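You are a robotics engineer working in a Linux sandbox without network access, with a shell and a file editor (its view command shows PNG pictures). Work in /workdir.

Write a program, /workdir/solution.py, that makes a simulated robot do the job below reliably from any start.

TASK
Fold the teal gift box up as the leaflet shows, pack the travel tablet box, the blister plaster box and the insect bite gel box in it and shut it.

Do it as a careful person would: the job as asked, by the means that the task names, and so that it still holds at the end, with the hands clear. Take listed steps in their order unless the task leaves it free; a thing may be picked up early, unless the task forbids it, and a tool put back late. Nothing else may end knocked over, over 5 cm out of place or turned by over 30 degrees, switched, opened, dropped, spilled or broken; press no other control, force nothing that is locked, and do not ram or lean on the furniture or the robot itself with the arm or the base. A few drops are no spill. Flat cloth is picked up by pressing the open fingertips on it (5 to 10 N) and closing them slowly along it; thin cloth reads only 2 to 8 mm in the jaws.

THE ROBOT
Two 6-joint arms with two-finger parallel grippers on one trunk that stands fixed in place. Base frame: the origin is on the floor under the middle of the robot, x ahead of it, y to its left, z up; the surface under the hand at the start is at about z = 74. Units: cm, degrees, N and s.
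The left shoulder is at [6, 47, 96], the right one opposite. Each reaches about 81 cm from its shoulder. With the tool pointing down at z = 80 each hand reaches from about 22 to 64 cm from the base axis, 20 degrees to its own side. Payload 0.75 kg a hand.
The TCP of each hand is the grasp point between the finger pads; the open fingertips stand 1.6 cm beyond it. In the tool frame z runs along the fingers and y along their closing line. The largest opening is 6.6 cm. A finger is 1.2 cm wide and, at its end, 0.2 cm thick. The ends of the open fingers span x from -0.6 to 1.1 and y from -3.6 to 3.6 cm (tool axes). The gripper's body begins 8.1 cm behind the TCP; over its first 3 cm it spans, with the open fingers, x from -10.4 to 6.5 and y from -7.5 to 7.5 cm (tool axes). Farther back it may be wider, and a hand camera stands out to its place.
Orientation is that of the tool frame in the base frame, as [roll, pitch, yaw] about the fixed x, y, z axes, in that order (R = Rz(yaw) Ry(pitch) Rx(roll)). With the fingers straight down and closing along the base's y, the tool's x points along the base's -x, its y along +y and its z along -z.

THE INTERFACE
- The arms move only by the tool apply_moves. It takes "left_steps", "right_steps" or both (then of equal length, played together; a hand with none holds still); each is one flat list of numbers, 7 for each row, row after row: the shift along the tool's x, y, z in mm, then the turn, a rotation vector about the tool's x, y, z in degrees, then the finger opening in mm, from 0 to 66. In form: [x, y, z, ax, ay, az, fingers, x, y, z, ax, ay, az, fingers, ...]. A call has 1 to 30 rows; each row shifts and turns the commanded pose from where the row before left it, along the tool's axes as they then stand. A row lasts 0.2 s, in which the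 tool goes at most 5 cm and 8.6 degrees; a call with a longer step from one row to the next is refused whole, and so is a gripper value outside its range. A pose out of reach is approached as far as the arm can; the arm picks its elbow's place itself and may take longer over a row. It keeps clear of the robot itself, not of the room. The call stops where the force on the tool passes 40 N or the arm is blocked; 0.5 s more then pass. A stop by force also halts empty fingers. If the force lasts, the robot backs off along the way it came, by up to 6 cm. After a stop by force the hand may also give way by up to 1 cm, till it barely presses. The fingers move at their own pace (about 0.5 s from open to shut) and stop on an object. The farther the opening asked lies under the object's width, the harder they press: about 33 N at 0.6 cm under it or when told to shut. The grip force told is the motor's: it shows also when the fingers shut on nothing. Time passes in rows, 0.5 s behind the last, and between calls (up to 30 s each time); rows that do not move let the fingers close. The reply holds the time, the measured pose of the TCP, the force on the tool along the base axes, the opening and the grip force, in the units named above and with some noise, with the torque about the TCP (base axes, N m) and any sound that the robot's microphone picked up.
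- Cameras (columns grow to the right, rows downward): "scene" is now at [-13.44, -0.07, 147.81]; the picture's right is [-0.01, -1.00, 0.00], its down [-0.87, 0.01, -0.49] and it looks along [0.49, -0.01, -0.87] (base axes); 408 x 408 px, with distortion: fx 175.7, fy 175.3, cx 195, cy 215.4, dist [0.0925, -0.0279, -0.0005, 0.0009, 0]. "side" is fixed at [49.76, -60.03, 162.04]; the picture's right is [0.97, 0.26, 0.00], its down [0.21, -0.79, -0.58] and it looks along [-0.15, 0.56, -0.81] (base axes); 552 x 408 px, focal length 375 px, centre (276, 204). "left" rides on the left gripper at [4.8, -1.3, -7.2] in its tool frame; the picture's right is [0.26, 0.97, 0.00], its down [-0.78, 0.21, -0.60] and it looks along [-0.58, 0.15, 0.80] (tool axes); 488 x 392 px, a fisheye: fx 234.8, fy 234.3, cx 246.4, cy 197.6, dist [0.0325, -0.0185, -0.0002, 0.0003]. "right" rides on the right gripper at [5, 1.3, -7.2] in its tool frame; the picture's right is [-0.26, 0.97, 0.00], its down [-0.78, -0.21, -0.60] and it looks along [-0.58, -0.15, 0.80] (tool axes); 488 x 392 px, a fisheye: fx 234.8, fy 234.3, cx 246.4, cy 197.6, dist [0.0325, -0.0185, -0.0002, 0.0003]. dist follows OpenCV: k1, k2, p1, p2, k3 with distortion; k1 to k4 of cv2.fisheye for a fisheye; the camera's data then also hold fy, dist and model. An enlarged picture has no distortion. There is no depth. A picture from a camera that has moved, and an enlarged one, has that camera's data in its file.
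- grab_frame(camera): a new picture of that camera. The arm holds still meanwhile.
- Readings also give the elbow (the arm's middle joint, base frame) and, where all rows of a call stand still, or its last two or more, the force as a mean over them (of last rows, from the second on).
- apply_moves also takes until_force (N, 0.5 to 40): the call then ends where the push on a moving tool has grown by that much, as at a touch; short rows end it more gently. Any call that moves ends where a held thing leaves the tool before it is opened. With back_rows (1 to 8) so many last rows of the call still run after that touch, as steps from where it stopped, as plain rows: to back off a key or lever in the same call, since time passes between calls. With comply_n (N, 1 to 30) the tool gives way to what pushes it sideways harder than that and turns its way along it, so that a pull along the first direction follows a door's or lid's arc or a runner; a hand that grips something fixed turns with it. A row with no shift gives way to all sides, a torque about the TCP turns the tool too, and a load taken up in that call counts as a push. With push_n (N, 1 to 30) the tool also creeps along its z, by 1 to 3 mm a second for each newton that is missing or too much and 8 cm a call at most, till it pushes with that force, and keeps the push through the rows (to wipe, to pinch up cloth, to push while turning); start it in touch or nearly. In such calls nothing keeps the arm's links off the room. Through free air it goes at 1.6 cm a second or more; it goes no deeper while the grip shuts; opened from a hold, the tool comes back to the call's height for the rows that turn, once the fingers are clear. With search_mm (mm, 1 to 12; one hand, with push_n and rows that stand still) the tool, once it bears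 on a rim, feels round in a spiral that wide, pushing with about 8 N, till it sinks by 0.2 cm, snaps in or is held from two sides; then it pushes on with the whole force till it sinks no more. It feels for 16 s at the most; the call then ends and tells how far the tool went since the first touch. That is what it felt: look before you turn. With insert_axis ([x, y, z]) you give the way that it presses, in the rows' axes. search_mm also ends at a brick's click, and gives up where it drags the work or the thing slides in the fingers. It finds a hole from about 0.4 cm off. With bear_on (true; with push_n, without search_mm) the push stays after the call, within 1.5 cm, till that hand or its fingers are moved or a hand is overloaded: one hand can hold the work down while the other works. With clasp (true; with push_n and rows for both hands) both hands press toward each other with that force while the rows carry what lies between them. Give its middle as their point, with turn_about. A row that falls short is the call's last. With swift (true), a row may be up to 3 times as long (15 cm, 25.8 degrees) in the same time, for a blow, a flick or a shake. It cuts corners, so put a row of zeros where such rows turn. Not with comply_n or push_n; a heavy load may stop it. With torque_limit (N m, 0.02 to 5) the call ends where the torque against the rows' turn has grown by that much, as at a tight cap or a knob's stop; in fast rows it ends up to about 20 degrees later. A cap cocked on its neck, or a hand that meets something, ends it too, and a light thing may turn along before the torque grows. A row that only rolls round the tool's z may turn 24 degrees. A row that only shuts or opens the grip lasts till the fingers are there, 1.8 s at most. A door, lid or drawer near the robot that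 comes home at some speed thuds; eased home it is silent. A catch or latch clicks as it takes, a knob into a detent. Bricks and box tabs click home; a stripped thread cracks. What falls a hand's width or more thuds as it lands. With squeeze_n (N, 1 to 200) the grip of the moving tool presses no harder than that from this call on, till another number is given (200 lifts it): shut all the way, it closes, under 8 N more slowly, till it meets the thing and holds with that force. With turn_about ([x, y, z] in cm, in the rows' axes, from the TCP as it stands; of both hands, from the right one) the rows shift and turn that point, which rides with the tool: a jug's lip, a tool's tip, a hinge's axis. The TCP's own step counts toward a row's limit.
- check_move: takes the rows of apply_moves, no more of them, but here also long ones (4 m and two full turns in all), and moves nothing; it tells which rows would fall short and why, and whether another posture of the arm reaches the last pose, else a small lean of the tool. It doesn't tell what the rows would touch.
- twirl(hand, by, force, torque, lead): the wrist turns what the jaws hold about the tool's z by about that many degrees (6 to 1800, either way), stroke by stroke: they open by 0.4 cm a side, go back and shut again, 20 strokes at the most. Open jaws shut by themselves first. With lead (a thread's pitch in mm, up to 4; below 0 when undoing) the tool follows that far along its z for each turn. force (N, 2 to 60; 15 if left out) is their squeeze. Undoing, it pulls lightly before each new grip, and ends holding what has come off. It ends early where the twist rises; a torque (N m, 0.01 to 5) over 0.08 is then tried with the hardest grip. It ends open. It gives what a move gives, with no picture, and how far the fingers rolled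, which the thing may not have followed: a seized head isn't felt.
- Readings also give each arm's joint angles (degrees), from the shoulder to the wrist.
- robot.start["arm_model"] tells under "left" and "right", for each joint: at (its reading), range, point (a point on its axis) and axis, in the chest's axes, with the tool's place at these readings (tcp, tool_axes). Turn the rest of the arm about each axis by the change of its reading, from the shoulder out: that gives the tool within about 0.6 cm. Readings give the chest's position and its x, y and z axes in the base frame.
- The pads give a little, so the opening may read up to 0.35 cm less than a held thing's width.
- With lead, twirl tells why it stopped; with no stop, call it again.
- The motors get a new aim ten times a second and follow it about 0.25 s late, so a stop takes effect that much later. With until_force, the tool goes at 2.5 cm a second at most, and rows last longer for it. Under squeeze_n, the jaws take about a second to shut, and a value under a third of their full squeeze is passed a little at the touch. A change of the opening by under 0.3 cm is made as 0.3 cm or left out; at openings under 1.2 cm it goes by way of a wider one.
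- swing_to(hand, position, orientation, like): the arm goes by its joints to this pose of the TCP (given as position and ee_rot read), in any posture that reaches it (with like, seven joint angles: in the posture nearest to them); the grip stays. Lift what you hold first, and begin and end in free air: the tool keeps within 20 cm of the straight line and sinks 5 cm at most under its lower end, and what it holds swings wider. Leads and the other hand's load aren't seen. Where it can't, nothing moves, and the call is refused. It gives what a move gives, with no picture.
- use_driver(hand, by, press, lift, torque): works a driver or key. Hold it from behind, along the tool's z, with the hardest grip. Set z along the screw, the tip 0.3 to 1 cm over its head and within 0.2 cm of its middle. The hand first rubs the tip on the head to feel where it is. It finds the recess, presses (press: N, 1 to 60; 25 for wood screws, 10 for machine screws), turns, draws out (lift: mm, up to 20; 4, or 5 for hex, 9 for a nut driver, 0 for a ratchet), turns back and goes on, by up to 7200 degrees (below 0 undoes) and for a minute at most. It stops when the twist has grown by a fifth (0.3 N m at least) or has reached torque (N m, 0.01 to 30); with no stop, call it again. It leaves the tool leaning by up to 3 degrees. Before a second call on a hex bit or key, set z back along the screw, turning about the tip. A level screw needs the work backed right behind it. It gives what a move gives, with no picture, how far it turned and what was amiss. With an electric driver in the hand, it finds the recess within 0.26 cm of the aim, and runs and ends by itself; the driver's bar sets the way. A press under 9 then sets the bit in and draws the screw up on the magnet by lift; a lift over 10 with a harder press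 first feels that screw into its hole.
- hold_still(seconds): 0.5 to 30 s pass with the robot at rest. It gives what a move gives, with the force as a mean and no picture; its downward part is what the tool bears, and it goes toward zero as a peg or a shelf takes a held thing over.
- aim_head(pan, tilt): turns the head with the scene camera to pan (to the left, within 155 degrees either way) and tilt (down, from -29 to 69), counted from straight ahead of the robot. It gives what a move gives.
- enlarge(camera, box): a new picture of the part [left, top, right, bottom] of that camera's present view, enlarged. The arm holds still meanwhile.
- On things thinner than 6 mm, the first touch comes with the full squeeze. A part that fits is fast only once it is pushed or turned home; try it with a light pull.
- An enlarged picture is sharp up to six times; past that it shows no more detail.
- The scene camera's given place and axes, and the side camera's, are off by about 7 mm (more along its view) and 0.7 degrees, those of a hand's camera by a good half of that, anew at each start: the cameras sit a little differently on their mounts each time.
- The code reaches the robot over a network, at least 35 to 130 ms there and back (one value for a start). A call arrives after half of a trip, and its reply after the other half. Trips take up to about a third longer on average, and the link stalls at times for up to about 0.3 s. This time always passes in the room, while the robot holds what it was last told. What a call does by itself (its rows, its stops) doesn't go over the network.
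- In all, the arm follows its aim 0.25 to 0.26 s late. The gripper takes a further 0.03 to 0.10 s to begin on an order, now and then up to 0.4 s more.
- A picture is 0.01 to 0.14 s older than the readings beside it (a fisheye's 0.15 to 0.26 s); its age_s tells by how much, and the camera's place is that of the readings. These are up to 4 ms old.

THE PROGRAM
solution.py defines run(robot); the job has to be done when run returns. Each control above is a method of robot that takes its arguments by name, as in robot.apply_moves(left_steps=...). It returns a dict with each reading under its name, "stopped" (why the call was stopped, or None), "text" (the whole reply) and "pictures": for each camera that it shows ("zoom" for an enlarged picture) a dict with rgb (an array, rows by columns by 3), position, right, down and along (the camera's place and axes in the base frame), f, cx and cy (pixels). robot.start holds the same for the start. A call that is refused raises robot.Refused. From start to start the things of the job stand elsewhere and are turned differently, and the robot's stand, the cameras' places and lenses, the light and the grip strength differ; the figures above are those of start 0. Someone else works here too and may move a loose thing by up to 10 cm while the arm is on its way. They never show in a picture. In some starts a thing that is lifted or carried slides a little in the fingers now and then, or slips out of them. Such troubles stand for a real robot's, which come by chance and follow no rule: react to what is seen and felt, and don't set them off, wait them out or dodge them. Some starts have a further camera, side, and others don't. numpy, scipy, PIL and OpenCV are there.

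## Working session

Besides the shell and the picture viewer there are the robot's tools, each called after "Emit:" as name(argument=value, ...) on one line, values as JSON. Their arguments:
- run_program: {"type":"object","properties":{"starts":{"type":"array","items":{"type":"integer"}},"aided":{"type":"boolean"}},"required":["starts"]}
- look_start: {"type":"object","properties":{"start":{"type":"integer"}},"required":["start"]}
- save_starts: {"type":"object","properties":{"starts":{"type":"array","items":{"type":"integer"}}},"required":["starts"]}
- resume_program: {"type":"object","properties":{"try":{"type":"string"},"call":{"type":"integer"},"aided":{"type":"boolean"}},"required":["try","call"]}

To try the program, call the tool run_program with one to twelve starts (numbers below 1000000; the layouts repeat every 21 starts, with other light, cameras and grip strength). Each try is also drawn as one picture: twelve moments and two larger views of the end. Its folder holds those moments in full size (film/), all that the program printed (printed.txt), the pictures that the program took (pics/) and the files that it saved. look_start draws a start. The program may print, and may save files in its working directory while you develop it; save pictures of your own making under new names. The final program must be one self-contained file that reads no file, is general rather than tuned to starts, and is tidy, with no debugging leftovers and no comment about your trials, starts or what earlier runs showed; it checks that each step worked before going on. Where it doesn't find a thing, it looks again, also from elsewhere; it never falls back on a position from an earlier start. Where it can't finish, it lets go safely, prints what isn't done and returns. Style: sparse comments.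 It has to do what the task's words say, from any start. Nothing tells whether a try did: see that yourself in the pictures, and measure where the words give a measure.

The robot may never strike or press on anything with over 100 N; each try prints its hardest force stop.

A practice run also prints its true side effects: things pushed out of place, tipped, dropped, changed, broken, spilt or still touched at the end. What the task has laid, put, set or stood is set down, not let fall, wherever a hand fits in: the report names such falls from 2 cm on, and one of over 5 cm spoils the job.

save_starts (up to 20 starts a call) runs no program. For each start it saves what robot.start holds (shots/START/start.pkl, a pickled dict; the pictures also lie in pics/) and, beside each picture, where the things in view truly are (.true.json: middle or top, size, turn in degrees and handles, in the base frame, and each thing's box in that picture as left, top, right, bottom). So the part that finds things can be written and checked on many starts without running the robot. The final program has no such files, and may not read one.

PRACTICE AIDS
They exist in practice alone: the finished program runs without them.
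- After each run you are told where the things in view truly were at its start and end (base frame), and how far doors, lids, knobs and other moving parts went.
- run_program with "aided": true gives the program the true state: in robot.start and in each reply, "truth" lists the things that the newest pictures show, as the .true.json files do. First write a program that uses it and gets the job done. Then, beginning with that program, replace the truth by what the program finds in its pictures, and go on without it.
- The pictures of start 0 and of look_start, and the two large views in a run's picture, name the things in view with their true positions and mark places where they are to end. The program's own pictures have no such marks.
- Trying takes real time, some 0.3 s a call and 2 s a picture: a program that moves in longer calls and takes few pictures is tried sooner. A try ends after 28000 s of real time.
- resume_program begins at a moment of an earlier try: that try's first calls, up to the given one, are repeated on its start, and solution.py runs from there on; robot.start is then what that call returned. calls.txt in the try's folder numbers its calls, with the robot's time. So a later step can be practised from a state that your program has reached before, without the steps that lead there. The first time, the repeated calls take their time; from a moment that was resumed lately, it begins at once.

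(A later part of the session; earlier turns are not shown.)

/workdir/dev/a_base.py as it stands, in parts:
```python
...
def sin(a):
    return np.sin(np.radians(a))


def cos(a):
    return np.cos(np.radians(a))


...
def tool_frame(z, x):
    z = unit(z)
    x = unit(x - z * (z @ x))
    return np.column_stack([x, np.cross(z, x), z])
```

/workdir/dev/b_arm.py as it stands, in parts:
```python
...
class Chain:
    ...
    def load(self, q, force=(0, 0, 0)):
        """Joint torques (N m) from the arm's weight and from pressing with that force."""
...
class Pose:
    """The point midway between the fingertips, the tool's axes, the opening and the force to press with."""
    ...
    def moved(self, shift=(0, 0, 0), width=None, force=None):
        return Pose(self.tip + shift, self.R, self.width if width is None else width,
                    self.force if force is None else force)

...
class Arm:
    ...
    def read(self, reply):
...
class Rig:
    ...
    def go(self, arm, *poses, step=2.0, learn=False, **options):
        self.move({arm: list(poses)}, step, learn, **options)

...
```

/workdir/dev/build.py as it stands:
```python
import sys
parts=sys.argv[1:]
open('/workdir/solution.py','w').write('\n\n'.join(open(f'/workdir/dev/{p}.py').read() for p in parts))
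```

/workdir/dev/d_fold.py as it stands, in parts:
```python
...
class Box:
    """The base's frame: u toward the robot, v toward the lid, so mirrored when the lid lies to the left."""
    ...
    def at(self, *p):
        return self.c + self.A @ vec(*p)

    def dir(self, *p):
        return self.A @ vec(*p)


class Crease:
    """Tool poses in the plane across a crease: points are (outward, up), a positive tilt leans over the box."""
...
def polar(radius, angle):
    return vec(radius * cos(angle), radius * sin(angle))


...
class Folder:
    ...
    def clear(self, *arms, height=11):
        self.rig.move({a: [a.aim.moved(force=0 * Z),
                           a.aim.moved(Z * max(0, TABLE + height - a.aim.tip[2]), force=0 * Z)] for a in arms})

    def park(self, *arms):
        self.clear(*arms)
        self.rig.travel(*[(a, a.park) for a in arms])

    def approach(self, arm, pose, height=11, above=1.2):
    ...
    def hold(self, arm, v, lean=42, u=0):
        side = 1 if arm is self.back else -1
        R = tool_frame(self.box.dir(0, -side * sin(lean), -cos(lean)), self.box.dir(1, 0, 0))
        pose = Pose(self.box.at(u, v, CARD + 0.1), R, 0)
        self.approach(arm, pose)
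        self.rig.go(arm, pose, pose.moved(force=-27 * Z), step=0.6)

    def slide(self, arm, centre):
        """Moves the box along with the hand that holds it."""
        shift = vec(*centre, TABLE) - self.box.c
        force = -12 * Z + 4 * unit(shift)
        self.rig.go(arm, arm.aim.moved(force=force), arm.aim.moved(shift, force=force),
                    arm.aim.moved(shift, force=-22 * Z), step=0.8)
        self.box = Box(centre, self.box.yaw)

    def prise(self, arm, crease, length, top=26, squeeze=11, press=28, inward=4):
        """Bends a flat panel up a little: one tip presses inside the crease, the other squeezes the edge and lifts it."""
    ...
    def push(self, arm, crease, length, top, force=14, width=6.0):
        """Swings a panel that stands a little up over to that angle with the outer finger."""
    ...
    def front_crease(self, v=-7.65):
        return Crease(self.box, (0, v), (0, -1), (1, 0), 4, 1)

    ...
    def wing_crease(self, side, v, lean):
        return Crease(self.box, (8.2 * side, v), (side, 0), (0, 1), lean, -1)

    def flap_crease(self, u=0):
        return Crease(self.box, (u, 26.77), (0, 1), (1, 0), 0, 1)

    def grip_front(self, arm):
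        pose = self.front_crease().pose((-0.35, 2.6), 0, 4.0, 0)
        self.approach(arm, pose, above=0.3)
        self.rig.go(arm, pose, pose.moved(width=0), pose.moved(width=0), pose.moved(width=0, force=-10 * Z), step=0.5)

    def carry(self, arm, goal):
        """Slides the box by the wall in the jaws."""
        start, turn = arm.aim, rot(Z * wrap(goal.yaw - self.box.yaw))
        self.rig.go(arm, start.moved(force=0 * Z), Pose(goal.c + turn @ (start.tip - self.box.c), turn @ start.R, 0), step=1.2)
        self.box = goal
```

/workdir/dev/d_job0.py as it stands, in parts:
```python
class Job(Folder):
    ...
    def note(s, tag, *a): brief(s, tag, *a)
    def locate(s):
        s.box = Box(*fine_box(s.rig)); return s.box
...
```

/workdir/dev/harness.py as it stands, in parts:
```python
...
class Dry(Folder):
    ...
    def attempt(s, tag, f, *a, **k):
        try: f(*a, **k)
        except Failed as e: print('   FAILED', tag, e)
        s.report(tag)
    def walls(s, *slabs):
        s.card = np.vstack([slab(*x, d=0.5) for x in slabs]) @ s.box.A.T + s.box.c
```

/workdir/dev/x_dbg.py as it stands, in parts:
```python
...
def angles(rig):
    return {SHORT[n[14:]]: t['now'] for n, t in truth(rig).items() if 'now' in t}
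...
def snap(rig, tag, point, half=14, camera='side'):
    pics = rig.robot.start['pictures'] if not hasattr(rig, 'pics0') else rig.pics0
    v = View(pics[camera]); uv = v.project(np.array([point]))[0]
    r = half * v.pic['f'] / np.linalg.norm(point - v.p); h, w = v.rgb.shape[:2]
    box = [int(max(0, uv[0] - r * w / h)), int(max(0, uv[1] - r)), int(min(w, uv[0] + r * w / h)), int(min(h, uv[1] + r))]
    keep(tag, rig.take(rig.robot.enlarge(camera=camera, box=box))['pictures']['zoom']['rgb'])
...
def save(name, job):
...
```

View /workdir/start0/pics/000_side.png

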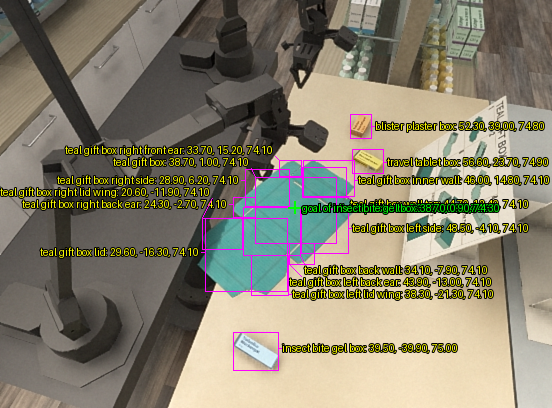

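```bash
cd /workdir && ls runs/040_start7 runs/040_start7/film | head -50; cat dev/harness.py dev/h5.py; ls v | head -80
```

```text
runs/040_start7:
calls.txt
film
film.png
printed.txt
rolled.pkl
solution.py

runs/040_start7/film:
00_307s.png
01_325s.png
02_325s.png
03_344s.png
04_363s.png
05_363s.png
06_383s.png
07_383s.png
08_403s.png
09_426s.png
10_426s.png
11_427s.png
"""Kinematic dry run: reach margins and clearances."""
import pickle, sys
from scipy.spatial import cKDTree
exec(''.join(open(f'/workdir/dev/{p}.py').read() + '\n' for p in ('a_base', 'b_arm', 'c_see', 'd_fold')))
np.set_printoptions(precision=1, suppress=True, linewidth=200)
START = pickle.load(open('/workdir/shots/0/start.pkl', 'rb'))
def slab(x, y, z, d=0.9):
    g = [np.linspace(a, b, max(2, int(abs(b - a) / d) + 1)) for a, b in (x, y, z)]
    P = np.stack(np.meshgrid(*g, indexing='ij'), -1); m = np.ones(P.shape[:3], bool); m[1:-1, 1:-1, 1:-1] = False
    return P[m]
def body(name):
    s = 1 if name == 'right' else -1
    return np.vstack([slab((-2, 2.5), (-7.5, 7.5), (-11, -8.1)), slab((3.8, 6.5), (s * 1.3 - 2.3, s * 1.3 + 2.3), (-10, -6.5)), slab((-11.3, -6), (-2.2, 2.2), (-14, -9)),
                      slab((-6, 3), (-2.5, 2.5), (-22, -11), 1.3)])
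def fingers(w):
    P = []
    for d in np.arange(0, 9.7, 0.5):
        for s in (1, -1):
            x0, x1 = max(0.05 - 0.39 * d, -2.3), min(1.03 + 0.21 * d, 2.3)
            for x in np.linspace(x0, x1, 4):
                for y in (0.07 + 0.12 * d, 0.17 + 0.49 * min(d, 4.7)): P.append((x, s * (w / 2 + y), 1.6 - d))
    return np.array(P)
BODY = {n: body(n) for n in ('left', 'right')}
def cloud(arm, pose, q):
    o = pose.tip - pose.R @ TIP; P = arm.true.links(q)[3]
    fore = np.array([P[2] + t * (P[4] - P[2]) + d for t in np.linspace(0, 1, 16) for d in np.vstack([np.eye(3), -np.eye(3)]) * 3])
    return fingers(pose.width) @ pose.R.T + o, np.vstack([BODY[arm.name] @ pose.R.T + o, fore])
class DryRig(Rig):
    def __init__(s):
        s.arms = {n: Arm(n, START) for n in ('left', 'right')}; s.log = []; s.rows = 0
    def play(s, queue, options): s.rows += len(next(iter(queue.values()))) + 3
    def settle(s, *a, **k): pass
    def move(s, paths, step=2.0, learn=False, **o):
        at = {a: a.aim for a in s.arms.values()}; q = {a: a.q for a in at}
        Rig.move(s, paths, step, False, **o)
        for goals in zip(*paths.values()):
            start = dict(at)
            for t in (0.34, 0.67, 1):
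                for a, g in zip(paths, goals):
                    at[a] = start[a].blend(g, t); q[a] = a.solve(at[a], q[a])
                s.log.append((dict(at), dict(q), list(paths)))
        for a in paths: a.q = q[a]; a.width = 9
class Dry(Folder):
    def __init__(s, c, yaw):
        s.rig = DryRig(); s.box = Box(c, yaw); s.edge = 30; s.card = np.zeros((1, 3))
        s.front, s.back = (s.rig.arms['left'], s.rig.arms['right'])[::s.box.flip]
        for a in s.rig.arms.values():
            a.aim = a.park = Pose(vec(36, 33 * np.sign(a.shoulder[1]), 93), tool_frame(-Z, -X), 6.6); a.q = a.solve(a.aim)
    def note(s, *a): pass
    def report(s, tag):
        log, s.rig.log = s.rig.log, []; out = f'{tag:12s} {s.rig.rows * 0.2:4.0f}s'; s.rig.rows = 0
        gap, low, card, fing = 99, 99, 99, 99; T = cKDTree(s.card)
        for at, q, moving in log:
            C = {a: cloud(a, at[a], q[a]) for a in at}; A, B = (np.vstack(c) for c in C.values())
            gap = min(gap, cKDTree(A).query(B, distance_upper_bound=12)[0].min())
            for a in moving:
                low = min(low, C[a][1][:, 2].min() - TABLE); card = min(card, T.query(C[a][1])[0].min()); fing = min(fing, T.query(C[a][0])[0].min())
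        for a in s.rig.arms.values():
            Q = np.array([q[a] for _, q, m in log if a in m])
            if len(Q): out += f' | {a.name[0]} q2<{Q[:, 1].max():.0f} q4[{Q[:, 3].min():.0f},{Q[:, 3].max():.0f}] q5[{Q[:, 4].min():.0f},{Q[:, 4].max():.0f}] q6[{Q[:, 5].min():.0f},{Q[:, 5].max():.0f}]'
        print(out, f'| hands {gap:.1f} low {low:.1f} body-card {card:.1f} finger-card {fing:.1f}')
    def attempt(s, tag, f, *a, **k):
        try: f(*a, **k)
        except Failed as e: print('   FAILED', tag, e)
        s.report(tag)
    def walls(s, *slabs):
        s.card = np.vstack([slab(*x, d=0.5) for x in slabs]) @ s.box.A.T + s.box.c
exec(open('/workdir/dev/h3.py').read().split("j = Dry(")[0])
j = Dry((43, 13), 180); F, B = j.front, j.back
j.walls(((-8.8, -8.5), (-7.3, 7.3), (0, 4.9)), ((8.8, 8.5), (-7.3, 7.3), (0, 4.9)), ((3.0, 8.7), (8.7, 7.2), (0, 4.7)), ((-3.0, -8.7), (8.7, 7.2), (0, 4.7)), ((-8.7, 8.7), (-7.8, -6.8), (0, 5.2)))
P=[]
for s,lean in ((-1,27),(1,16)):
    cr=j.wing_crease(s,22,lean); j.approach(B, cr.pose((5,0),-8,6,1)); P.append(swept(j,B,j.push,B,cr,4.1,185,14,4)); j.report('wing')
print('wings'); scan(j,F,np.vstack(P),[(0,13.5),(0,15),(0,17),(-2,15)],-1)
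for u in (0,3):
  cr=j.flap_crease(u); j.approach(B, cr.pose((5,0),-8,6,1)); Q=swept(j,B,j.push,B,cr,3.9,185,14,3); j.report('flap')
  print('flap',u); scan(j,F,Q,[(0,13.5),(0,15),(0,17),(-2,15)],-1)
a.png
all_scene.png
all_side.png
b.png
tops.png
```

```bash
cd /workdir && cat > dev/e2.py <<'EOF'
def run(robot):
    job = load('040_start7/rolled', robot); rig = job.rig; F, B = job.front, job.back
    print(angles(rig))
    job.grip_front(F); job.note('gripped', F)
    job.park(B); job.note('parked', F)
    job.carry(F, Box((43, 10), 180)); job.note('carried', F)
    rig.go(F, F.aim.moved(width=3.5)); job.clear(F); job.locate(); print(job.box.c, job.box.yaw)
    job.hold(F, 13.5, 44); job.note('hold', F); job.locate()
    snap(rig, 'hold', job.box.at(0, 14, 3), 20)
    save('lidhold', job)
    for side, lean in ((-1, 27), (1, 16)):
        cr = job.wing_crease(side, 22, lean)
        print('held', job.prise(B, job.wing_crease(side, 21.5, 14 if side < 0 else 8), 4.1, top=38, squeeze=13, inward=8)); job.note('rest'); job.locate()
        cr = job.wing_crease(side, 22, lean)
        job.push(B, cr, 4.1, 185, 16, 4); job.clear(B); job.note('rest'); job.locate()
        snap(rig, 'wing', job.box.at(0, 14, 3), 20)
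    save('wings', job)
    print('held', job.prise(B, job.flap_crease(), 3.9, top=38, squeeze=13, inward=8)); job.note('rest'); job.locate()
    job.push(B, job.flap_crease(), 3.9, 185, 18, 3); job.clear(B); job.note('rest'); job.locate()
    snap(rig, 'flap', job.box.at(0, 14, 3), 20)
    save('flap', job); print(angles(rig))
EOF
python3 dev/build.py a_base b_arm c_see x_dbg d_fold d_job0 e2
```

```text
(no output)
```

Emit:
resume_program(try="040_start7", call=198, aided=true)

```text
start 7: the program ran to its end; ended at 571 s after 67 calls; force stops 0; side effects: travel box lid is still touched; picture: runs/041_start7/film.png
truly, at the start (base frame, cm): teal gift box middle [47.1, -2.2, 74.1], turned 172.0 degrees; travel tablet box middle [47.0, 28.6, 74.9], turned 33.0 degrees; teal gift box inside top [47.1, -2.4, 74.3], turned 172.0 degrees; blister plaster box middle [63.7, 27.2, 74.8], turned 64.0 degrees; insect bite gel box middle [69.9, -42.5, 75.0], turned 100.0 degrees; teal gift box right lid wing middle [34.4, -20.5, 74.1], turned to 0.0 degrees (shut 90.0, open 0.0); teal gift box lid middle [44.4, -21.6, 74.1], turned to -0.0 degrees (shut 90.0, open 0.0); teal gift box right back ear middle [34.8, -10.6, 74.1], turned to 0.0 degrees (shut 90.0, open 0.0); teal gift box back wall middle [45.7, -12.2, 74.1], turned to -0.0 degrees (shut 90.0, open 0.0); teal gift box lid flap middle [43.1, -30.6, 74.1], turned to 0.0 degrees (shut 90.0, open 0.0); teal gift box left lid wing middle [54.2, -23.4, 74.1], turned to 0.0 degrees (shut 90.0, open 0.0); teal gift box right side middle [36.2, -0.6, 74.1], turned to -0.0 degrees (shut 90.0, open 0.0); teal gift box left back ear middle [56.7, -13.7, 74.1], turned to 0.0 degrees (shut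 90.0, open 0.0); teal gift box right front ear middle [37.7, 9.5, 74.1], turned to -0.0 degrees (shut 90.0, open 0.0); teal gift box left side middle [58.1, -3.8, 74.1], turned to 0.0 degrees (shut 90.0, open 0.0); teal gift box wall top middle [49.0, 10.5, 74.1], turned to -0.0 degrees (shut 90.0, open 0.0)
truly, at the end (base frame, cm): teal gift box middle [43.4, 9.7, 74.2], turned 177.0 degrees; travel tablet box middle [47.0, 28.6, 74.9], turned 33.0 degrees; teal gift box inside top [43.3, 9.5, 74.3], turned 177.0 degrees; blister plaster box middle [63.7, 27.2, 74.8], turned 64.0 degrees; insect bite gel box middle [69.9, -42.5, 75.0], turned 100.0 degrees; teal gift box back wall middle [42.8, -0.4, 74.1], turned to -0.1 degrees (shut 90.0, open 0.0); teal gift box left back ear middle [49.0, 1.4, 76.6], turned to 75.9 degrees (shut 90.0, open 0.0); teal gift box lid middle [42.3, -9.9, 74.1], turned to 0.1 degrees (shut 90.0, open 0.0); teal gift box right back ear middle [36.9, 2.1, 76.5], turned to 76.9 degrees (shut 90.0, open 0.0); teal gift box lid flap middle [41.9, -16.9, 76.1], turned to 92.8 degrees (shut 90.0, open 0.0); teal gift box left lid wing middle [50.3, -10.7, 76.0], turned to 93.1 degrees (shut 90.0, open 0.0); teal gift box right lid wing middle [34.1, -9.8, 76.0], turned to 92.7 degrees (shut 90.0, open 0.0); teal gift box left side middle [52.0, 9.2, 76.6], turned to 88.9 degrees (shut 90.0, open 0.0); teal gift box right side middle [34.7, 10.2, 76.6], turned to 90.0 degrees (shut 90.0, open 0.0); teal gift box inner wall middle [43.7, 16.6, 76.7], turned to 96.8 degrees (shut 90.0, open 0.0); teal gift box wall top middle [43.8, 17.0, 79.0], turned to 82.3 degrees (shut 90.0, open 0.0)
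truly, parts that move: teal gift box right lid wing turns from 90 (shut) to 0 (open) degrees: 0 at the start, 0 to 172 on the way, 92.7 at the end; teal gift box lid turns from 90 (shut) to 0 (open) degrees: -0 at the start, -0.1 to 0.1 on the way, 0.1 at the end; teal gift box right back ear turns from 90 (shut) to 0 (open) degrees: 0 at the start, 0 to 76.9 on the way, 76.9 at the end; teal gift box back wall turns from 90 (shut) to 0 (open) degrees: -0 at the start, -0.1 to 0.1 on the way, -0.1 at the end; teal gift box lid flap turns from 90 (shut) to 0 (open) degrees: 0 at the start, 0 to 172 on the way, 92.8 at the end; teal gift box left lid wing turns from 90 (shut) to 0 (open) degrees: 0 at the start, 0 to 172 on the way, 93.1 at the end; teal gift box right side turns from 90 (shut) to 0 (open) degrees: -0 at the start, -0 to 90.3 on the way, 90 at the end; teal gift box left back ear turns from 90 (shut) to 0 (open) degrees: 0 at the start, 0 to 75.9 on the way, 75.9 at the end
{'BW': 0.1, 'rbe': 76.9, 'WT': 81.7, 'LS': 88.9, 'IW': 97.4, 'FW': 89.5, 'RS': 90.0, 'lfe': 89.6, 'rfe': 89.6, 'LID': -0.1, 'lw': 0.0}
gripped  WT=82 box[0.0 0.0 0.0] F=[-7  6 11] e=[-0.15  0.03  0.21]
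parked    box[-0.0 0.0 0.0] F=[-6  8 13] e=[-0.17  0.04  0.28]
carried   box[0.1 0.1 -0.3] F=[ 12 -11  -4] e=[-0.13  0.21  0.32]
[42.94  9.86 74.  ] 179.6963624381293
hold     IW=97 box[0.0 0.0 0.0] F=[ 2 -1 21] e=[-0.03 -0.21 -0.12]
CHECKPOINT lidhold call 217
touch     box[0.0 -0.0 0.0] (-2.00,0.36)(4.13,-0.01) w=6.0 g=1 F=[20 10 -2]
press     box[-0.0 0.0 -0.5] (-2.08,0.23)(4.18,-0.04) w=6.12 g=5 F=[24 13  9]
prised   lw=11 box[-0.4 0.2 -3.0] (-0.91,0.24)(1.35,1.12) w=2.29 g=0 F=[ 4  2 12]
held False
rest      box[-0.4 0.2 -3.0]
pushed   lw=172 box[-0.0 0.0 -0.2] (-6.59,0.87)(-2.60,0.67) w=3.86 g=0 F=[-1 -2 18]
rest     lw=93 box[-0.0 0.0 -0.2]
touch     box[0.0 0.0 0.0] (-2.11,0.28)(4.02,-0.10) w=6.0 g=0 F=[-6 -6  5]
press     box[0.0 0.0 0.0] (-2.14,0.21)(3.99,-0.10) w=6.0 g=0 F=[-5  1 22]
prised   rw=35 box[0.0 0.0 0.0] (-1.43,0.23)(3.21,2.21) w=4.9 g=10 F=[-12  -2  22]
held True
rest     rw=13 box[0.0 -0.0 0.2]
pushed   rw=172 box[0.0 0.0 0.1] (-6.34,0.71)(-2.20,0.52) w=4.0 g=1 F=[-7 -8 24]
rest     rw=93 box[0.0 0.0 0.1]
CHECKPOINT wings call 250
touch     box[0.0 0.0 0.0] (-1.98,0.32)(3.95,-0.03) w=5.8 g=1 F=[-3 -5  5]
press     box[0.0 0.0 0.0] (-1.95,0.24)(3.96,-0.06) w=5.77 g=0 F=[ 2 -3 22]
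prised   FL=40 box[-0.0 -0.0 -0.1] (-1.35,0.20)(3.18,2.08) w=4.76 g=11 F=[ -6 -14  22]
held True
rest     FL=15 box[-0.0 -0.0 -0.1]
pushed   FL=172 box[-0.0 -0.0 0.2] (-5.33,0.65)(-2.18,0.48) w=3.02 g=1 F=[-10 -11  22]
rest     FL=93 box[-0.0 -0.0 0.2]
CHECKPOINT flap call 265
{'BW': -0.1, 'lbe': 75.9, 'LID': 0.1, 'rbe': 76.9, 'FL': 92.8, 'lw': 93.1, 'rw': 92.7, 'LS': 88.9, 'RS': 90.0, 'IW': 96.8, 'WT': 82.3}
```

```bash
cd /workdir && ls runs/041_start7
```

```text
calls.txt
film
film.png
flap.pkl
lidhold.pkl
pics
printed.txt
sheet0.png
solution.py
wings.pkl
```

View /workdir/runs/041_start7/sheet0.png

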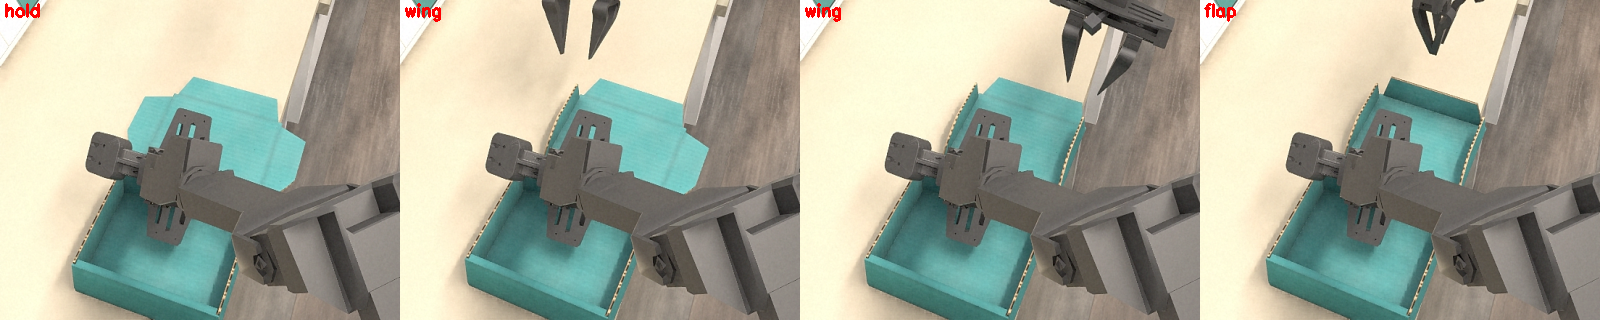

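```bash
cd /workdir && cat >> dev/d_fold.py <<'EOF'

    def back_crease(self, u=0):
        return Crease(self.box, (u, 7.65), (0, 1), (1, 0), 0, 1)

    def lift_lid(self, arm, top=45):
        """Takes the flap and lifts the lid's end off the table."""
        rig, crease = self.rig, self.back_crease()

        def pinch(angle, width):
            return crease.pose(polar(19.05, angle) + polar(1.7, angle + 90), angle, width, 0)

        self.approach(arm, pinch(0, 3), above=0.3)
        rig.go(arm, pinch(0, 3), pinch(0, 0), pinch(0, 0), step=0.5)
        self.note('pinched', arm)
        rig.go(arm, *[pinch(a, 0) for a in np.linspace(5, top, 6)], step=1.2)
        self.note('lifted', arm)
        rig.go(arm, *[pinch(a, 0) for a in np.linspace(top, 0.58 * (top - 12) + 3, 4)], step=1.5)
        rig.go(arm, arm.aim.moved(width=3), arm.aim.moved(width=3), arm.aim.moved(-4 * arm.aim.R[:, 2], width=3))

    def on_lid(self, wall, lid, force=0, off=0.0):
        """The pose of a shut hand against the lid's outside."""
        slope = wall + lid
        end = polar(4.8, wall) + polar(14.32, slope) + [0, 0.15]
        if slope < 78:
            point = end + polar(0.15, slope - 45) - polar(1.8, 78) + [off, 0]
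        else:
            point = end - polar(np.interp(slope, [78, 110], [1.8, 4.0]), slope) + polar(0.15 + off, slope - 90)
        return self.back_crease().pose(point, -38, 0, -1, polar(force, max(slope + 90, 168)))

    def anchor(self, arm):
        pose = self.front_crease().pose((-0.35, 5.1), -38, 0, 1)
        self.approach(arm, pose)
        self.rig.go(arm, pose, pose.moved(force=-24 * Z), step=0.6)
EOF
cat > dev/e2.py <<'EOF'
def run(robot):
    job = load('041_start7/flap', robot); rig = job.rig; F, B = job.front, job.back
    job.park(B); job.clear(F); job.locate()
    job.hold(F, 1, 28); job.note('hold', F)
    job.slide(F, (43, 1)); job.note('slid', F); job.locate()
    job.lift_lid(B); job.note('rest'); job.locate()
    snap(rig, 'lift', job.box.at(0, 8, 5), 22)
    bw = angles(rig)['BW']
    rig.go(B, job.on_lid(bw, 0, 0, 3).moved(7 * Z), job.on_lid(bw, 0, 0, 2))
    for a in (bw, 35, 50, 65, 80, 92):
        rig.go(B, job.on_lid(a, 0, 3), step=1.2); job.note(f'up{a:.0f}', B)
    snap(rig, 'up', job.box.at(0, 8, 5), 22)
    rig.go(B, *[job.on_lid(a, 0, 0, 0.5) for a in (80, 65, 50, 38)]); job.note('rest', B)
    job.clear(F); job.note('free'); job.locate()
    snap(rig, 'rest', job.box.at(0, 8, 5), 22)
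    save('back', job)
    job.anchor(F); job.note('anchor', F)
    for a in (50, 65, 80, 91):
        rig.go(B, job.on_lid(a, 0, 3), step=1.2); job.note(f'up{a:.0f}', B)
    for a in (12, 24, 36, 46, 54, 62):
        rig.go(B, job.on_lid(91, a, 3), step=1.2); job.note(f'lid{a:.0f}', B)
    snap(rig, 'lid', job.box.at(0, 2, 5), 18)
    save('lid', job); print(angles(rig))
EOF
python3 dev/build.py a_base b_arm c_see x_dbg d_fold d_job0 e2
cat > dev/h6.py <<'EOF'
exec(open('/workdir/dev/harness.py').read())
j = Dry((43, 1), 180); F, B = j.front, j.back
j.walls(((-8.8, -8.5), (-7.3, 7.3), (0, 4.9)), ((8.8, 8.5), (-7.3, 7.3), (0, 4.9)), ((3.0, 8.7), (8.7, 7.2), (0, 4.7)), ((-3.0, -8.7), (8.7, 7.2), (0, 4.7)), ((-8.7, 8.7), (-7.8, -6.8), (0, 5.2)))
j.attempt('hold', j.hold, F, 1, 28)
j.attempt('lift', j.lift_lid, B)
j.attempt('up', j.rig.go, B, j.on_lid(19,0,0,3).moved(7*Z), *[j.on_lid(a,0) for a in (19,35,50,65,80,92, 60, 40)])
j.attempt('anchor', j.anchor, F)
j.attempt('lid', j.rig.go, B, *[j.on_lid(a,0) for a in (50,65,80,92)], *[j.on_lid(91,a) for a in (12,24,36,46,54,62)])
j.attempt('lid', j.rig.go, B, *[j.on_lid(91,a) for a in (70,80,90)])
EOF
python3 dev/h6.py
```

```text
hold           10s | l q2<52 q4[0,31] q5[41,68] q6[24,32] | hands 99.0 low 5.4 body-card 1.3 finger-card 2.2
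lift           16s | r q2<54 q4[-31,0] q5[47,114] q6[25,48] | hands 5.1 low 9.8 body-card 11.4 finger-card 12.6
up              9s | r q2<30 q4[-2,58] q5[45,64] q6[-31,33] | hands 5.5 low 7.5 body-card 18.1 finger-card 11.6
anchor          8s | l q2<52 q4[25,58] q5[33,52] q6[-10,32] | hands 99.0 low 5.4 body-card 1.3 finger-card 0.1
lid             5s | r q2<44 q4[40,51] q5[44,50] q6[-15,20] | hands 6.3 low 12.8 body-card 8.2 finger-card 6.9
lid             2s | r q2<50 q4[40,43] q5[40,43] q6[16,19] | hands 4.3 low 7.9 body-card 3.3 finger-card 4.0
```

Emit:
resume_program(try="041_start7", call=265, aided=true)

```text
start 7: the program crashed; ended at 617 s after 24 calls; force stops 1, the hardest at 40 N; side effects: travel box is still touched; picture: runs/042_start7/film.png
truly, at the start (base frame, cm): teal gift box middle [47.1, -2.2, 74.1], turned 172.0 degrees; travel tablet box middle [47.0, 28.6, 74.9], turned 33.0 degrees; teal gift box inside top [47.1, -2.4, 74.3], turned 172.0 degrees; blister plaster box middle [63.7, 27.2, 74.8], turned 64.0 degrees; insect bite gel box middle [69.9, -42.5, 75.0], turned 100.0 degrees; teal gift box right lid wing middle [34.4, -20.5, 74.1], turned to 0.0 degrees (shut 90.0, open 0.0); teal gift box lid middle [44.4, -21.6, 74.1], turned to -0.0 degrees (shut 90.0, open 0.0); teal gift box right back ear middle [34.8, -10.6, 74.1], turned to 0.0 degrees (shut 90.0, open 0.0); teal gift box back wall middle [45.7, -12.2, 74.1], turned to -0.0 degrees (shut 90.0, open 0.0); teal gift box lid flap middle [43.1, -30.6, 74.1], turned to 0.0 degrees (shut 90.0, open 0.0); teal gift box left lid wing middle [54.2, -23.4, 74.1], turned to 0.0 degrees (shut 90.0, open 0.0); teal gift box right side middle [36.2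, -0.6, 74.1], turned to -0.0 degrees (shut 90.0, open 0.0); teal gift box left back ear middle [56.7, -13.7, 74.1], turned to 0.0 degrees (shut 90.0, open 0.0); teal gift box right front ear middle [37.7, 9.5, 74.1], turned to -0.0 degrees (shut 90.0, open 0.0); teal gift box left side middle [58.1, -3.8, 74.1], turned to 0.0 degrees (shut 90.0, open 0.0); teal gift box wall top middle [49.0, 10.5, 74.1], turned to -0.0 degrees (shut 90.0, open 0.0)
truly, at the end (base frame, cm): teal gift box middle [43.6, 1.5, 74.1], turned 178.0 degrees; travel tablet box middle [47.0, 28.6, 74.9], turned 33.0 degrees; teal gift box inside top [43.6, 1.3, 74.3], turned 178.0 degrees; blister plaster box middle [63.7, 27.2, 74.8], turned 64.0 degrees; insect bite gel box middle [69.9, -42.5, 75.0], turned 100.0 degrees; teal gift box lid flap middle [42.6, -24.7, 79.0], turned to 85.9 degrees (shut 90.0, open 0.0); teal gift box inner wall middle [43.9, 8.5, 76.7], turned to 96.8 degrees (shut 90.0, open 0.0); teal gift box front wall middle [43.9, 9.2, 76.6], turned to 89.5 degrees (shut 90.0, open 0.0); teal gift box wall top middle [43.9, 8.9, 79.0], turned to 82.3 degrees (shut 90.0, open 0.0); teal gift box right side middle [34.9, 1.8, 76.6], turned to 88.7 degrees (shut 90.0, open 0.0); teal gift box left side middle [52.3, 1.2, 76.6], turned to 88.7 degrees (shut 90.0, open 0.0); teal gift box right front ear middle [38.1, 9.0, 76.6], turned to 89.9 degrees (shut 90.0, open 0.0); teal gift box right back ear middle [37.2, -6.2, 76.6], turned to 77.2 degrees (shut 90.0, open 0.0); teal gift box left back ear middle [49.4, -6.7, 76.6], turned to 76.2 degrees (shut 90.0, open 0.0); teal gift box back wall middle [43.2, -8.6, 74.2], turned to 1.4 degrees (shut 90.0, open 0.0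); teal gift box lid middle [42.8, -18.0, 75.7], turned to 10.0 degrees (shut 90.0, open 0.0)
truly, parts that move: teal gift box right lid wing turns from 90 (shut) to 0 (open) degrees: 0 at the start, 0 to 172 on the way, 92.7 at the end; teal gift box lid turns from 90 (shut) to 0 (open) degrees: -0 at the start, -0.1 to 34.1 on the way, 10 at the end; teal gift box right back ear turns from 90 (shut) to 0 (open) degrees: 0 at the start, 0 to 77.7 on the way, 77.2 at the end; teal gift box back wall turns from 90 (shut) to 0 (open) degrees: -0 at the start, -0.1 to 18.3 on the way, 1.4 at the end; teal gift box lid flap turns from 90 (shut) to 0 (open) degrees: 0 at the start, 0 to 172 on the way, 85.9 at the end; teal gift box left lid wing turns from 90 (shut) to 0 (open) degrees: 0 at the start, 0 to 172 on the way, 93.1 at the end; teal gift box right side turns from 90 (shut) to 0 (open) degrees: -0 at the start, -0 to 90 on the way, 88.7 at the end; teal gift box left back ear turns from 90 (shut) to 0 (open) degrees: 0 at the start, 0 to 76.9 on the way, 76.2 at the end
hold      box[-0.0 -0.0 -0.0] F=[-4  2 22] e=[ 0.26 -0.16 -0.08]
slid      box[-0.6 -0.7 1.1] F=[ 0  3 18] e=[-0.23 -0.61 -0.14]
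pinched  FL=89 box[-0.0 0.0 0.0] F=[1 1 6] e=[0.07 0.01 0.1 ]
lifted   BW=18 FL=81 LID=34 RS=89 lbe=77 rbe=78 box[0.0 0.1 -0.1] F=[-17 -21  -6] e=[ 0.2  -0.21 -0.47]
rest     BW=1 FL=86 LID=10 lbe=76 box[0.0 0.1 -0.1]
Traceback (most recent call last):
  File "solution.py", line 883, in run
    rig.go(B, job.on_lid(bw, 0, 0, 3).moved(7 * Z), job.on_lid(bw, 0, 0, 2))
    ~~~~~~^^^^^^^^^^^^^^^^^^^^^^^^^^^^^^^^^^^^^^^^^^^^^^^^^^^^^^^^^^^^^^^^^^
  File "solution.py", line 304, in go
    self.move({arm: list(poses)}, step, learn, **options)
    ~~~~~~~~~^^^^^^^^^^^^^^^^^^^^^^^^^^^^^^^^^^^^^^^^^^^^
  File "solution.py", line 243, in move
    self.play({arm: [(q, p.width) for q, p in zip(plans[arm][0], runs[arm])] for arm in paths}, options)
    ~~~~~~~~~^^^^^^^^^^^^^^^^^^^^^^^^^^^^^^^^^^^^^^^^^^^^^^^^^^^^^^^^^^^^^^^^^^^^^^^^^^^^^^^^^^^^^^^^^^^
  File "solution.py", line 266, in play
    self.recover(queue, stopped, i)
    ~~~~~~~~~~~~^^^^^^^^^^^^^^^^^^^
  File "solution.py", line 281, in recover
    raise Stopped(reason)
<run_path>.Stopped: stopped in row 19 (right hand): the force on the tool passed its limit at 40 N (the readings are from after the stop); the commanded pose is now the measured one
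```

```bash
cd /workdir && python3 - <<'EOF'
import re
s=open('dev/d_fold.py').read()
s=s.replace("""        def pinch(angle, width):
            return crease.pose(polar(19.05, angle) + polar(1.7, angle + 90), angle, width, 0)
""","""        def pinch(angle, width):
            return crease.pose(polar(19.05, angle) + polar(1.7, angle + 90), angle * 1.1, width, 0,
                               polar(7 * (angle > 0), angle + 20))
""")
s=s.replace("def lift_lid(self, arm, top=45)","def lift_lid(self, arm, top=42)")
s=s.replace("return self.back_crease().pose(point, -38, 0, -1,","return self.back_crease().pose(np.maximum(point, [-99, 0.3]), -38, 0, -1,")
s=s.replace("rig.go(arm, arm.aim.moved(width=3), arm.aim.moved(width=3), arm.aim.moved(-4 * arm.aim.R[:, 2], width=3))","loose = arm.aim.moved(width=3, force=0 * Z)\n        rig.go(arm, loose, loose, loose.moved(-4 * loose.R[:, 2]))")
open('dev/d_fold.py','w').write(s)
s=open('dev/e2.py').read()
s=s.replace("job.lift_lid(B); job.note('rest'); job.locate()","save('slid', job); job.lift_lid(B); job.note('rest'); job.locate()")
open('dev/e2.py','w').write(s)
EOF
python3 dev/build.py a_base b_arm c_see x_dbg d_fold d_job0 e2
```

```text
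(no output)
```

Emit:
resume_program(try="041_start7", call=265, aided=true)

```text
start 7: the program ran to its end; ended at 655 s after 47 calls; force stops 0; side effects: travel box roll is still touched; picture: runs/043_start7/film.png
truly, at the start (base frame, cm): teal gift box middle [47.1, -2.2, 74.1], turned 172.0 degrees; travel tablet box middle [47.0, 28.6, 74.9], turned 33.0 degrees; teal gift box inside top [47.1, -2.4, 74.3], turned 172.0 degrees; blister plaster box middle [63.7, 27.2, 74.8], turned 64.0 degrees; insect bite gel box middle [69.9, -42.5, 75.0], turned 100.0 degrees; teal gift box right lid wing middle [34.4, -20.5, 74.1], turned to 0.0 degrees (shut 90.0, open 0.0); teal gift box lid middle [44.4, -21.6, 74.1], turned to -0.0 degrees (shut 90.0, open 0.0); teal gift box right back ear middle [34.8, -10.6, 74.1], turned to 0.0 degrees (shut 90.0, open 0.0); teal gift box back wall middle [45.7, -12.2, 74.1], turned to -0.0 degrees (shut 90.0, open 0.0); teal gift box lid flap middle [43.1, -30.6, 74.1], turned to 0.0 degrees (shut 90.0, open 0.0); teal gift box left lid wing middle [54.2, -23.4, 74.1], turned to 0.0 degrees (shut 90.0, open 0.0); teal gift box right side middle [36.2, -0.6, 74.1], turned to -0.0 degrees (shut 90.0, open 0.0); teal gift box left back ear middle [56.7, -13.7, 74.1], turned to 0.0 degrees (shut 90.0, open 0.0); teal gift box right front ear middle [37.7, 9.5, 74.1], turned to -0.0 degrees (shut 90.0, open 0.0); teal gift box left side middle [58.1, -3.8, 74.1], turned to 0.0 degrees (shut 90.0, open 0.0); teal gift box wall top middle [49.0, 10.5, 74.1], turned to -0.0 degrees (shut 90.0, open 0.0)
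truly, at the end (base frame, cm): teal gift box middle [43.3, 1.5, 74.2], turned 177.0 degrees; travel tablet box middle [47.0, 28.6, 74.9], turned 33.0 degrees; teal gift box inside top [43.3, 1.3, 74.3], turned 177.0 degrees; blister plaster box middle [63.7, 27.2, 74.8], turned 64.0 degrees; insect bite gel box middle [69.9, -42.5, 75.0], turned 100.0 degrees; teal gift box wall top middle [43.7, 8.9, 79.0], turned to 82.3 degrees (shut 90.0, open 0.0); teal gift box front wall middle [43.7, 9.2, 76.6], turned to 89.5 degrees (shut 90.0, open 0.0); teal gift box inner wall middle [43.6, 8.5, 76.7], turned to 96.8 degrees (shut 90.0, open 0.0); teal gift box right front ear middle [37.9, 9.1, 76.6], turned to 89.9 degrees (shut 90.0, open 0.0); teal gift box left side middle [52.0, 1.1, 76.6], turned to 88.8 degrees (shut 90.0, open 0.0); teal gift box right side middle [34.6, 1.9, 76.6], turned to 88.8 degrees (shut 90.0, open 0.0); teal gift box left back ear middle [49.1, -6.7, 76.6], turned to 76.2 degrees (shut 90.0, open 0.0); teal gift box right back ear middle [36.9, -6.1, 76.6], turned to 77.2 degrees (shut 90.0, open 0.0); teal gift box back wall middle [42.9, -8.6, 74.2], turned to 1.9 degrees (shut 90.0, open 0.0); teal gift box lid middle [42.5, -17.8, 76.4], turned to 15.4 degrees (shut 90.0, open 0.0); teal gift box left lid wing middle [50.6, -17.9, 78.3], turned to 93.1 degrees (shut 90.0, open 0.0)
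truly, parts that move: teal gift box right lid wing turns from 90 (shut) to 0 (open) degrees: 0 at the start, 0 to 92.7 on the way, 92.7 at the end; teal gift box lid turns from 90 (shut) to 0 (open) degrees: -0 at the start, -0.1 to 41.1 on the way, 15.4 at the end; teal gift box right back ear turns from 90 (shut) to 0 (open) degrees: 0 at the start, 0 to 77.9 on the way, 77.2 at the end; teal gift box back wall turns from 90 (shut) to 0 (open) degrees: -0 at the start, -0.1 to 19.1 on the way, 1.9 at the end; teal gift box lid flap turns from 90 (shut) to 0 (open) degrees: 0 at the start, 0 to 92.8 on the way, 92.1 at the end; teal gift box left lid wing turns from 90 (shut) to 0 (open) degrees: 0 at the start, 0 to 93.1 on the way, 93.1 at the end; teal gift box right side turns from 90 (shut) to 0 (open) degrees: -0 at the start, -0 to 90 on the way, 88.8 at the end; teal gift box left back ear turns from 90 (shut) to 0 (open) degrees: 0 at the start, 0 to 77.1 on the way, 76.2 at the end
hold      box[-0.0 -0.0 -0.1] F=[ 4 -4 22] e=[ 0.04 -0.06 -0.1 ]
slid      box[-0.3 -0.9 0.8] F=[ 0  4 18] e=[-0.17 -0.6  -0.12]
CHECKPOINT slid call 276
pinched  FL=91 box[-0.0 0.0 0.1] F=[-2 -2 13] e=[-0.1  -0.02  0.12]
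lifted   BW=19 FL=84 LID=30 RS=89 lbe=77 rbe=78 box[0.1 0.2 -0.2] F=[-19 -19  -6] e=[ 0.16 -0.29 -0.2 ]
rest     BW=2 FL=87 LID=8 lbe=76 rbe=77 box[0.1 0.3 -0.1]
up2       box[0.0 0.0 0.0] F=[-10  -4   6] e=[-0.17 -0.14  0.19]
up35     BW=16 LID=24 box[-0.0 -0.0 0.0] F=[-2 -1 -9] e=[-0.11 -0.09  0.09]
up50     BW=17 LID=41 box[-0.0 -0.0 0.0] F=[-2 -1 -9] e=[-0.12 -0.09  0.17]
up65     BW=2 FL=92 LID=15 box[0.0 0.0 0.0] F=[-13  -7  -2] e=[-0.02 -0.15  0.18]
up80      box[0.0 0.0 0.0] F=[-12  -9  -1] e=[-0.01 -0.32  0.31]
up92      box[0.0 0.0 0.0] F=[-12 -10   0] e=[-0.02 -0.13  0.32]
rest      box[0.0 0.0 0.0] F=[2 1 5] e=[0.07 0.04 0.01]
free      box[-0.0 0.0 0.1]
CHECKPOINT back call 296
anchor    box[-0.1 0.0 -0.3] F=[ 4 -3 21] e=[-0.07 -0.08  0.02]
up50      box[-0.1 0.0 -0.2] F=[ 0  0 -7] e=[-0.04 -0.24  0.42]
up65      box[-0.1 0.0 -0.3] F=[-13  -8  -2] e=[-0.21 -0.21  0.44]
up80      box[-0.1 0.0 -0.3] F=[-12  -8  -1] e=[-0.22 -0.22  0.39]
up91      box[-0.1 0.0 -0.2] F=[-12 -10   0] e=[-0.06 -0.21  0.27]
lid12     box[-0.1 0.0 -0.2] F=[-11 -11   1] e=[ 0.03 -0.15  0.28]
lid24     box[-0.1 0.0 -0.2] F=[-12 -13   2] e=[-0.04 -0.12  0.22]
lid36     box[-0.1 0.0 -0.2] F=[-11 -12   2] e=[-0.08 -0.03  0.07]
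lid46     box[-0.1 0.0 -0.2] F=[-13 -13   2] e=[-0.05  0.05  0.07]
lid54     box[-0.1 0.0 -0.2] F=[-13 -13   2] e=[-0.08  0.01 -0.03]
lid62     box[-0.1 0.0 -0.2] F=[-13 -14   2] e=[-0.07 -0.02  0.02]
CHECKPOINT lid call 312
{'WT': 82.3, 'FW': 89.5, 'IW': 96.8, 'LS': 88.8, 'RS': 88.8, 'lbe': 76.2, 'rbe': 77.2, 'BW': 1.9, 'LID': 15.4, 'lw': 93.1, 'rw': 92.7}
```

```bash
cd /workdir && cat > dev/e2.py <<'EOF'
def run(robot):
    job = load('043_start7/slid', robot); rig = job.rig; F, B = job.front, job.back
    job.clear(F); job.locate(); job.grip_front(F)
    for side in (-1, 1):
        box = job.box; end = 1; top = 182; wall = 88
        R = tool_frame(box.dir(0, -end * sin(22), -cos(22)), box.dir(0, -end, 0))
        def arc(angle, lift=0.0):
            height = np.interp(angle, [60, 135], [1.5, 3.3])
            gap = np.interp(angle, [-40, 0, 45, 90, 135, 170], [0.5, 0.15, 0.45, 0.6, 0.85, 0.85])
            width = 3.0
            along, inward = polar(4.0, angle) + polar(gap, angle - 90)
            u = 8.65 + (height + (angle > 100)) * cos(wall) - inward - width / 2 - 0.07
            return Pose(box.at(side * u, end * (7.3 + along), height + 0.2 + lift), R, width)
        job.approach(B, arc(55), above=0.3)
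        rig.go(B, *[arc(a) for a in np.linspace(55, top, 10)], step=0.8); job.note('ear', B)
        rig.go(B, *[arc(a, (top - a) / 40) for a in np.linspace(top, 95, 4)], step=1.2); job.clear(B); job.note('rest')
    job.park(B); rig.go(F, F.aim.moved(width=3.5, force=0 * Z)); job.clear(F); job.locate(); job.hold(F, 1, 28)
    save('slid', job); job.lift_lid(B); job.note('rest'); job.locate()
    snap(rig, 'lift', job.box.at(0, 8, 5), 22)
    bw, lid = angles(rig)['BW'], angles(rig)['LID']
    rig.go(B, job.on_lid(bw, lid, 0, 3).moved(7 * Z), job.on_lid(bw, lid, 0, 2))
    for a in (bw, 35, 50, 65, 80, 92):
        rig.go(B, job.on_lid(a, lid, 3), step=1.2); job.note(f'up{a:.0f}', B)
    snap(rig, 'up', job.box.at(0, 8, 5), 22)
    rig.go(B, *[job.on_lid(a, lid, 0, 0.5) for a in (80, 65, 50, 38)]); job.note('rest', B)
    job.clear(F); job.note('free'); job.locate()
    snap(rig, 'rest', job.box.at(0, 8, 5), 22)
    save('back', job)
    job.anchor(F); job.note('anchor', F)
    for a in (50, 65, 80, 91):
        rig.go(B, job.on_lid(a, lid, 3), step=1.2); job.note(f'up{a:.0f}', B)
    for a in (12, 24, 36, 46, 54, 62):
        rig.go(B, job.on_lid(91, a, 3), step=1.2); job.note(f'lid{a:.0f}', B)
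    snap(rig, 'lid', job.box.at(0, 2, 5), 18)
    save('lid', job); print(angles(rig))
EOF
python3 dev/build.py a_base b_arm c_see x_dbg d_fold d_job0 e2
```

```text
(no output)
```

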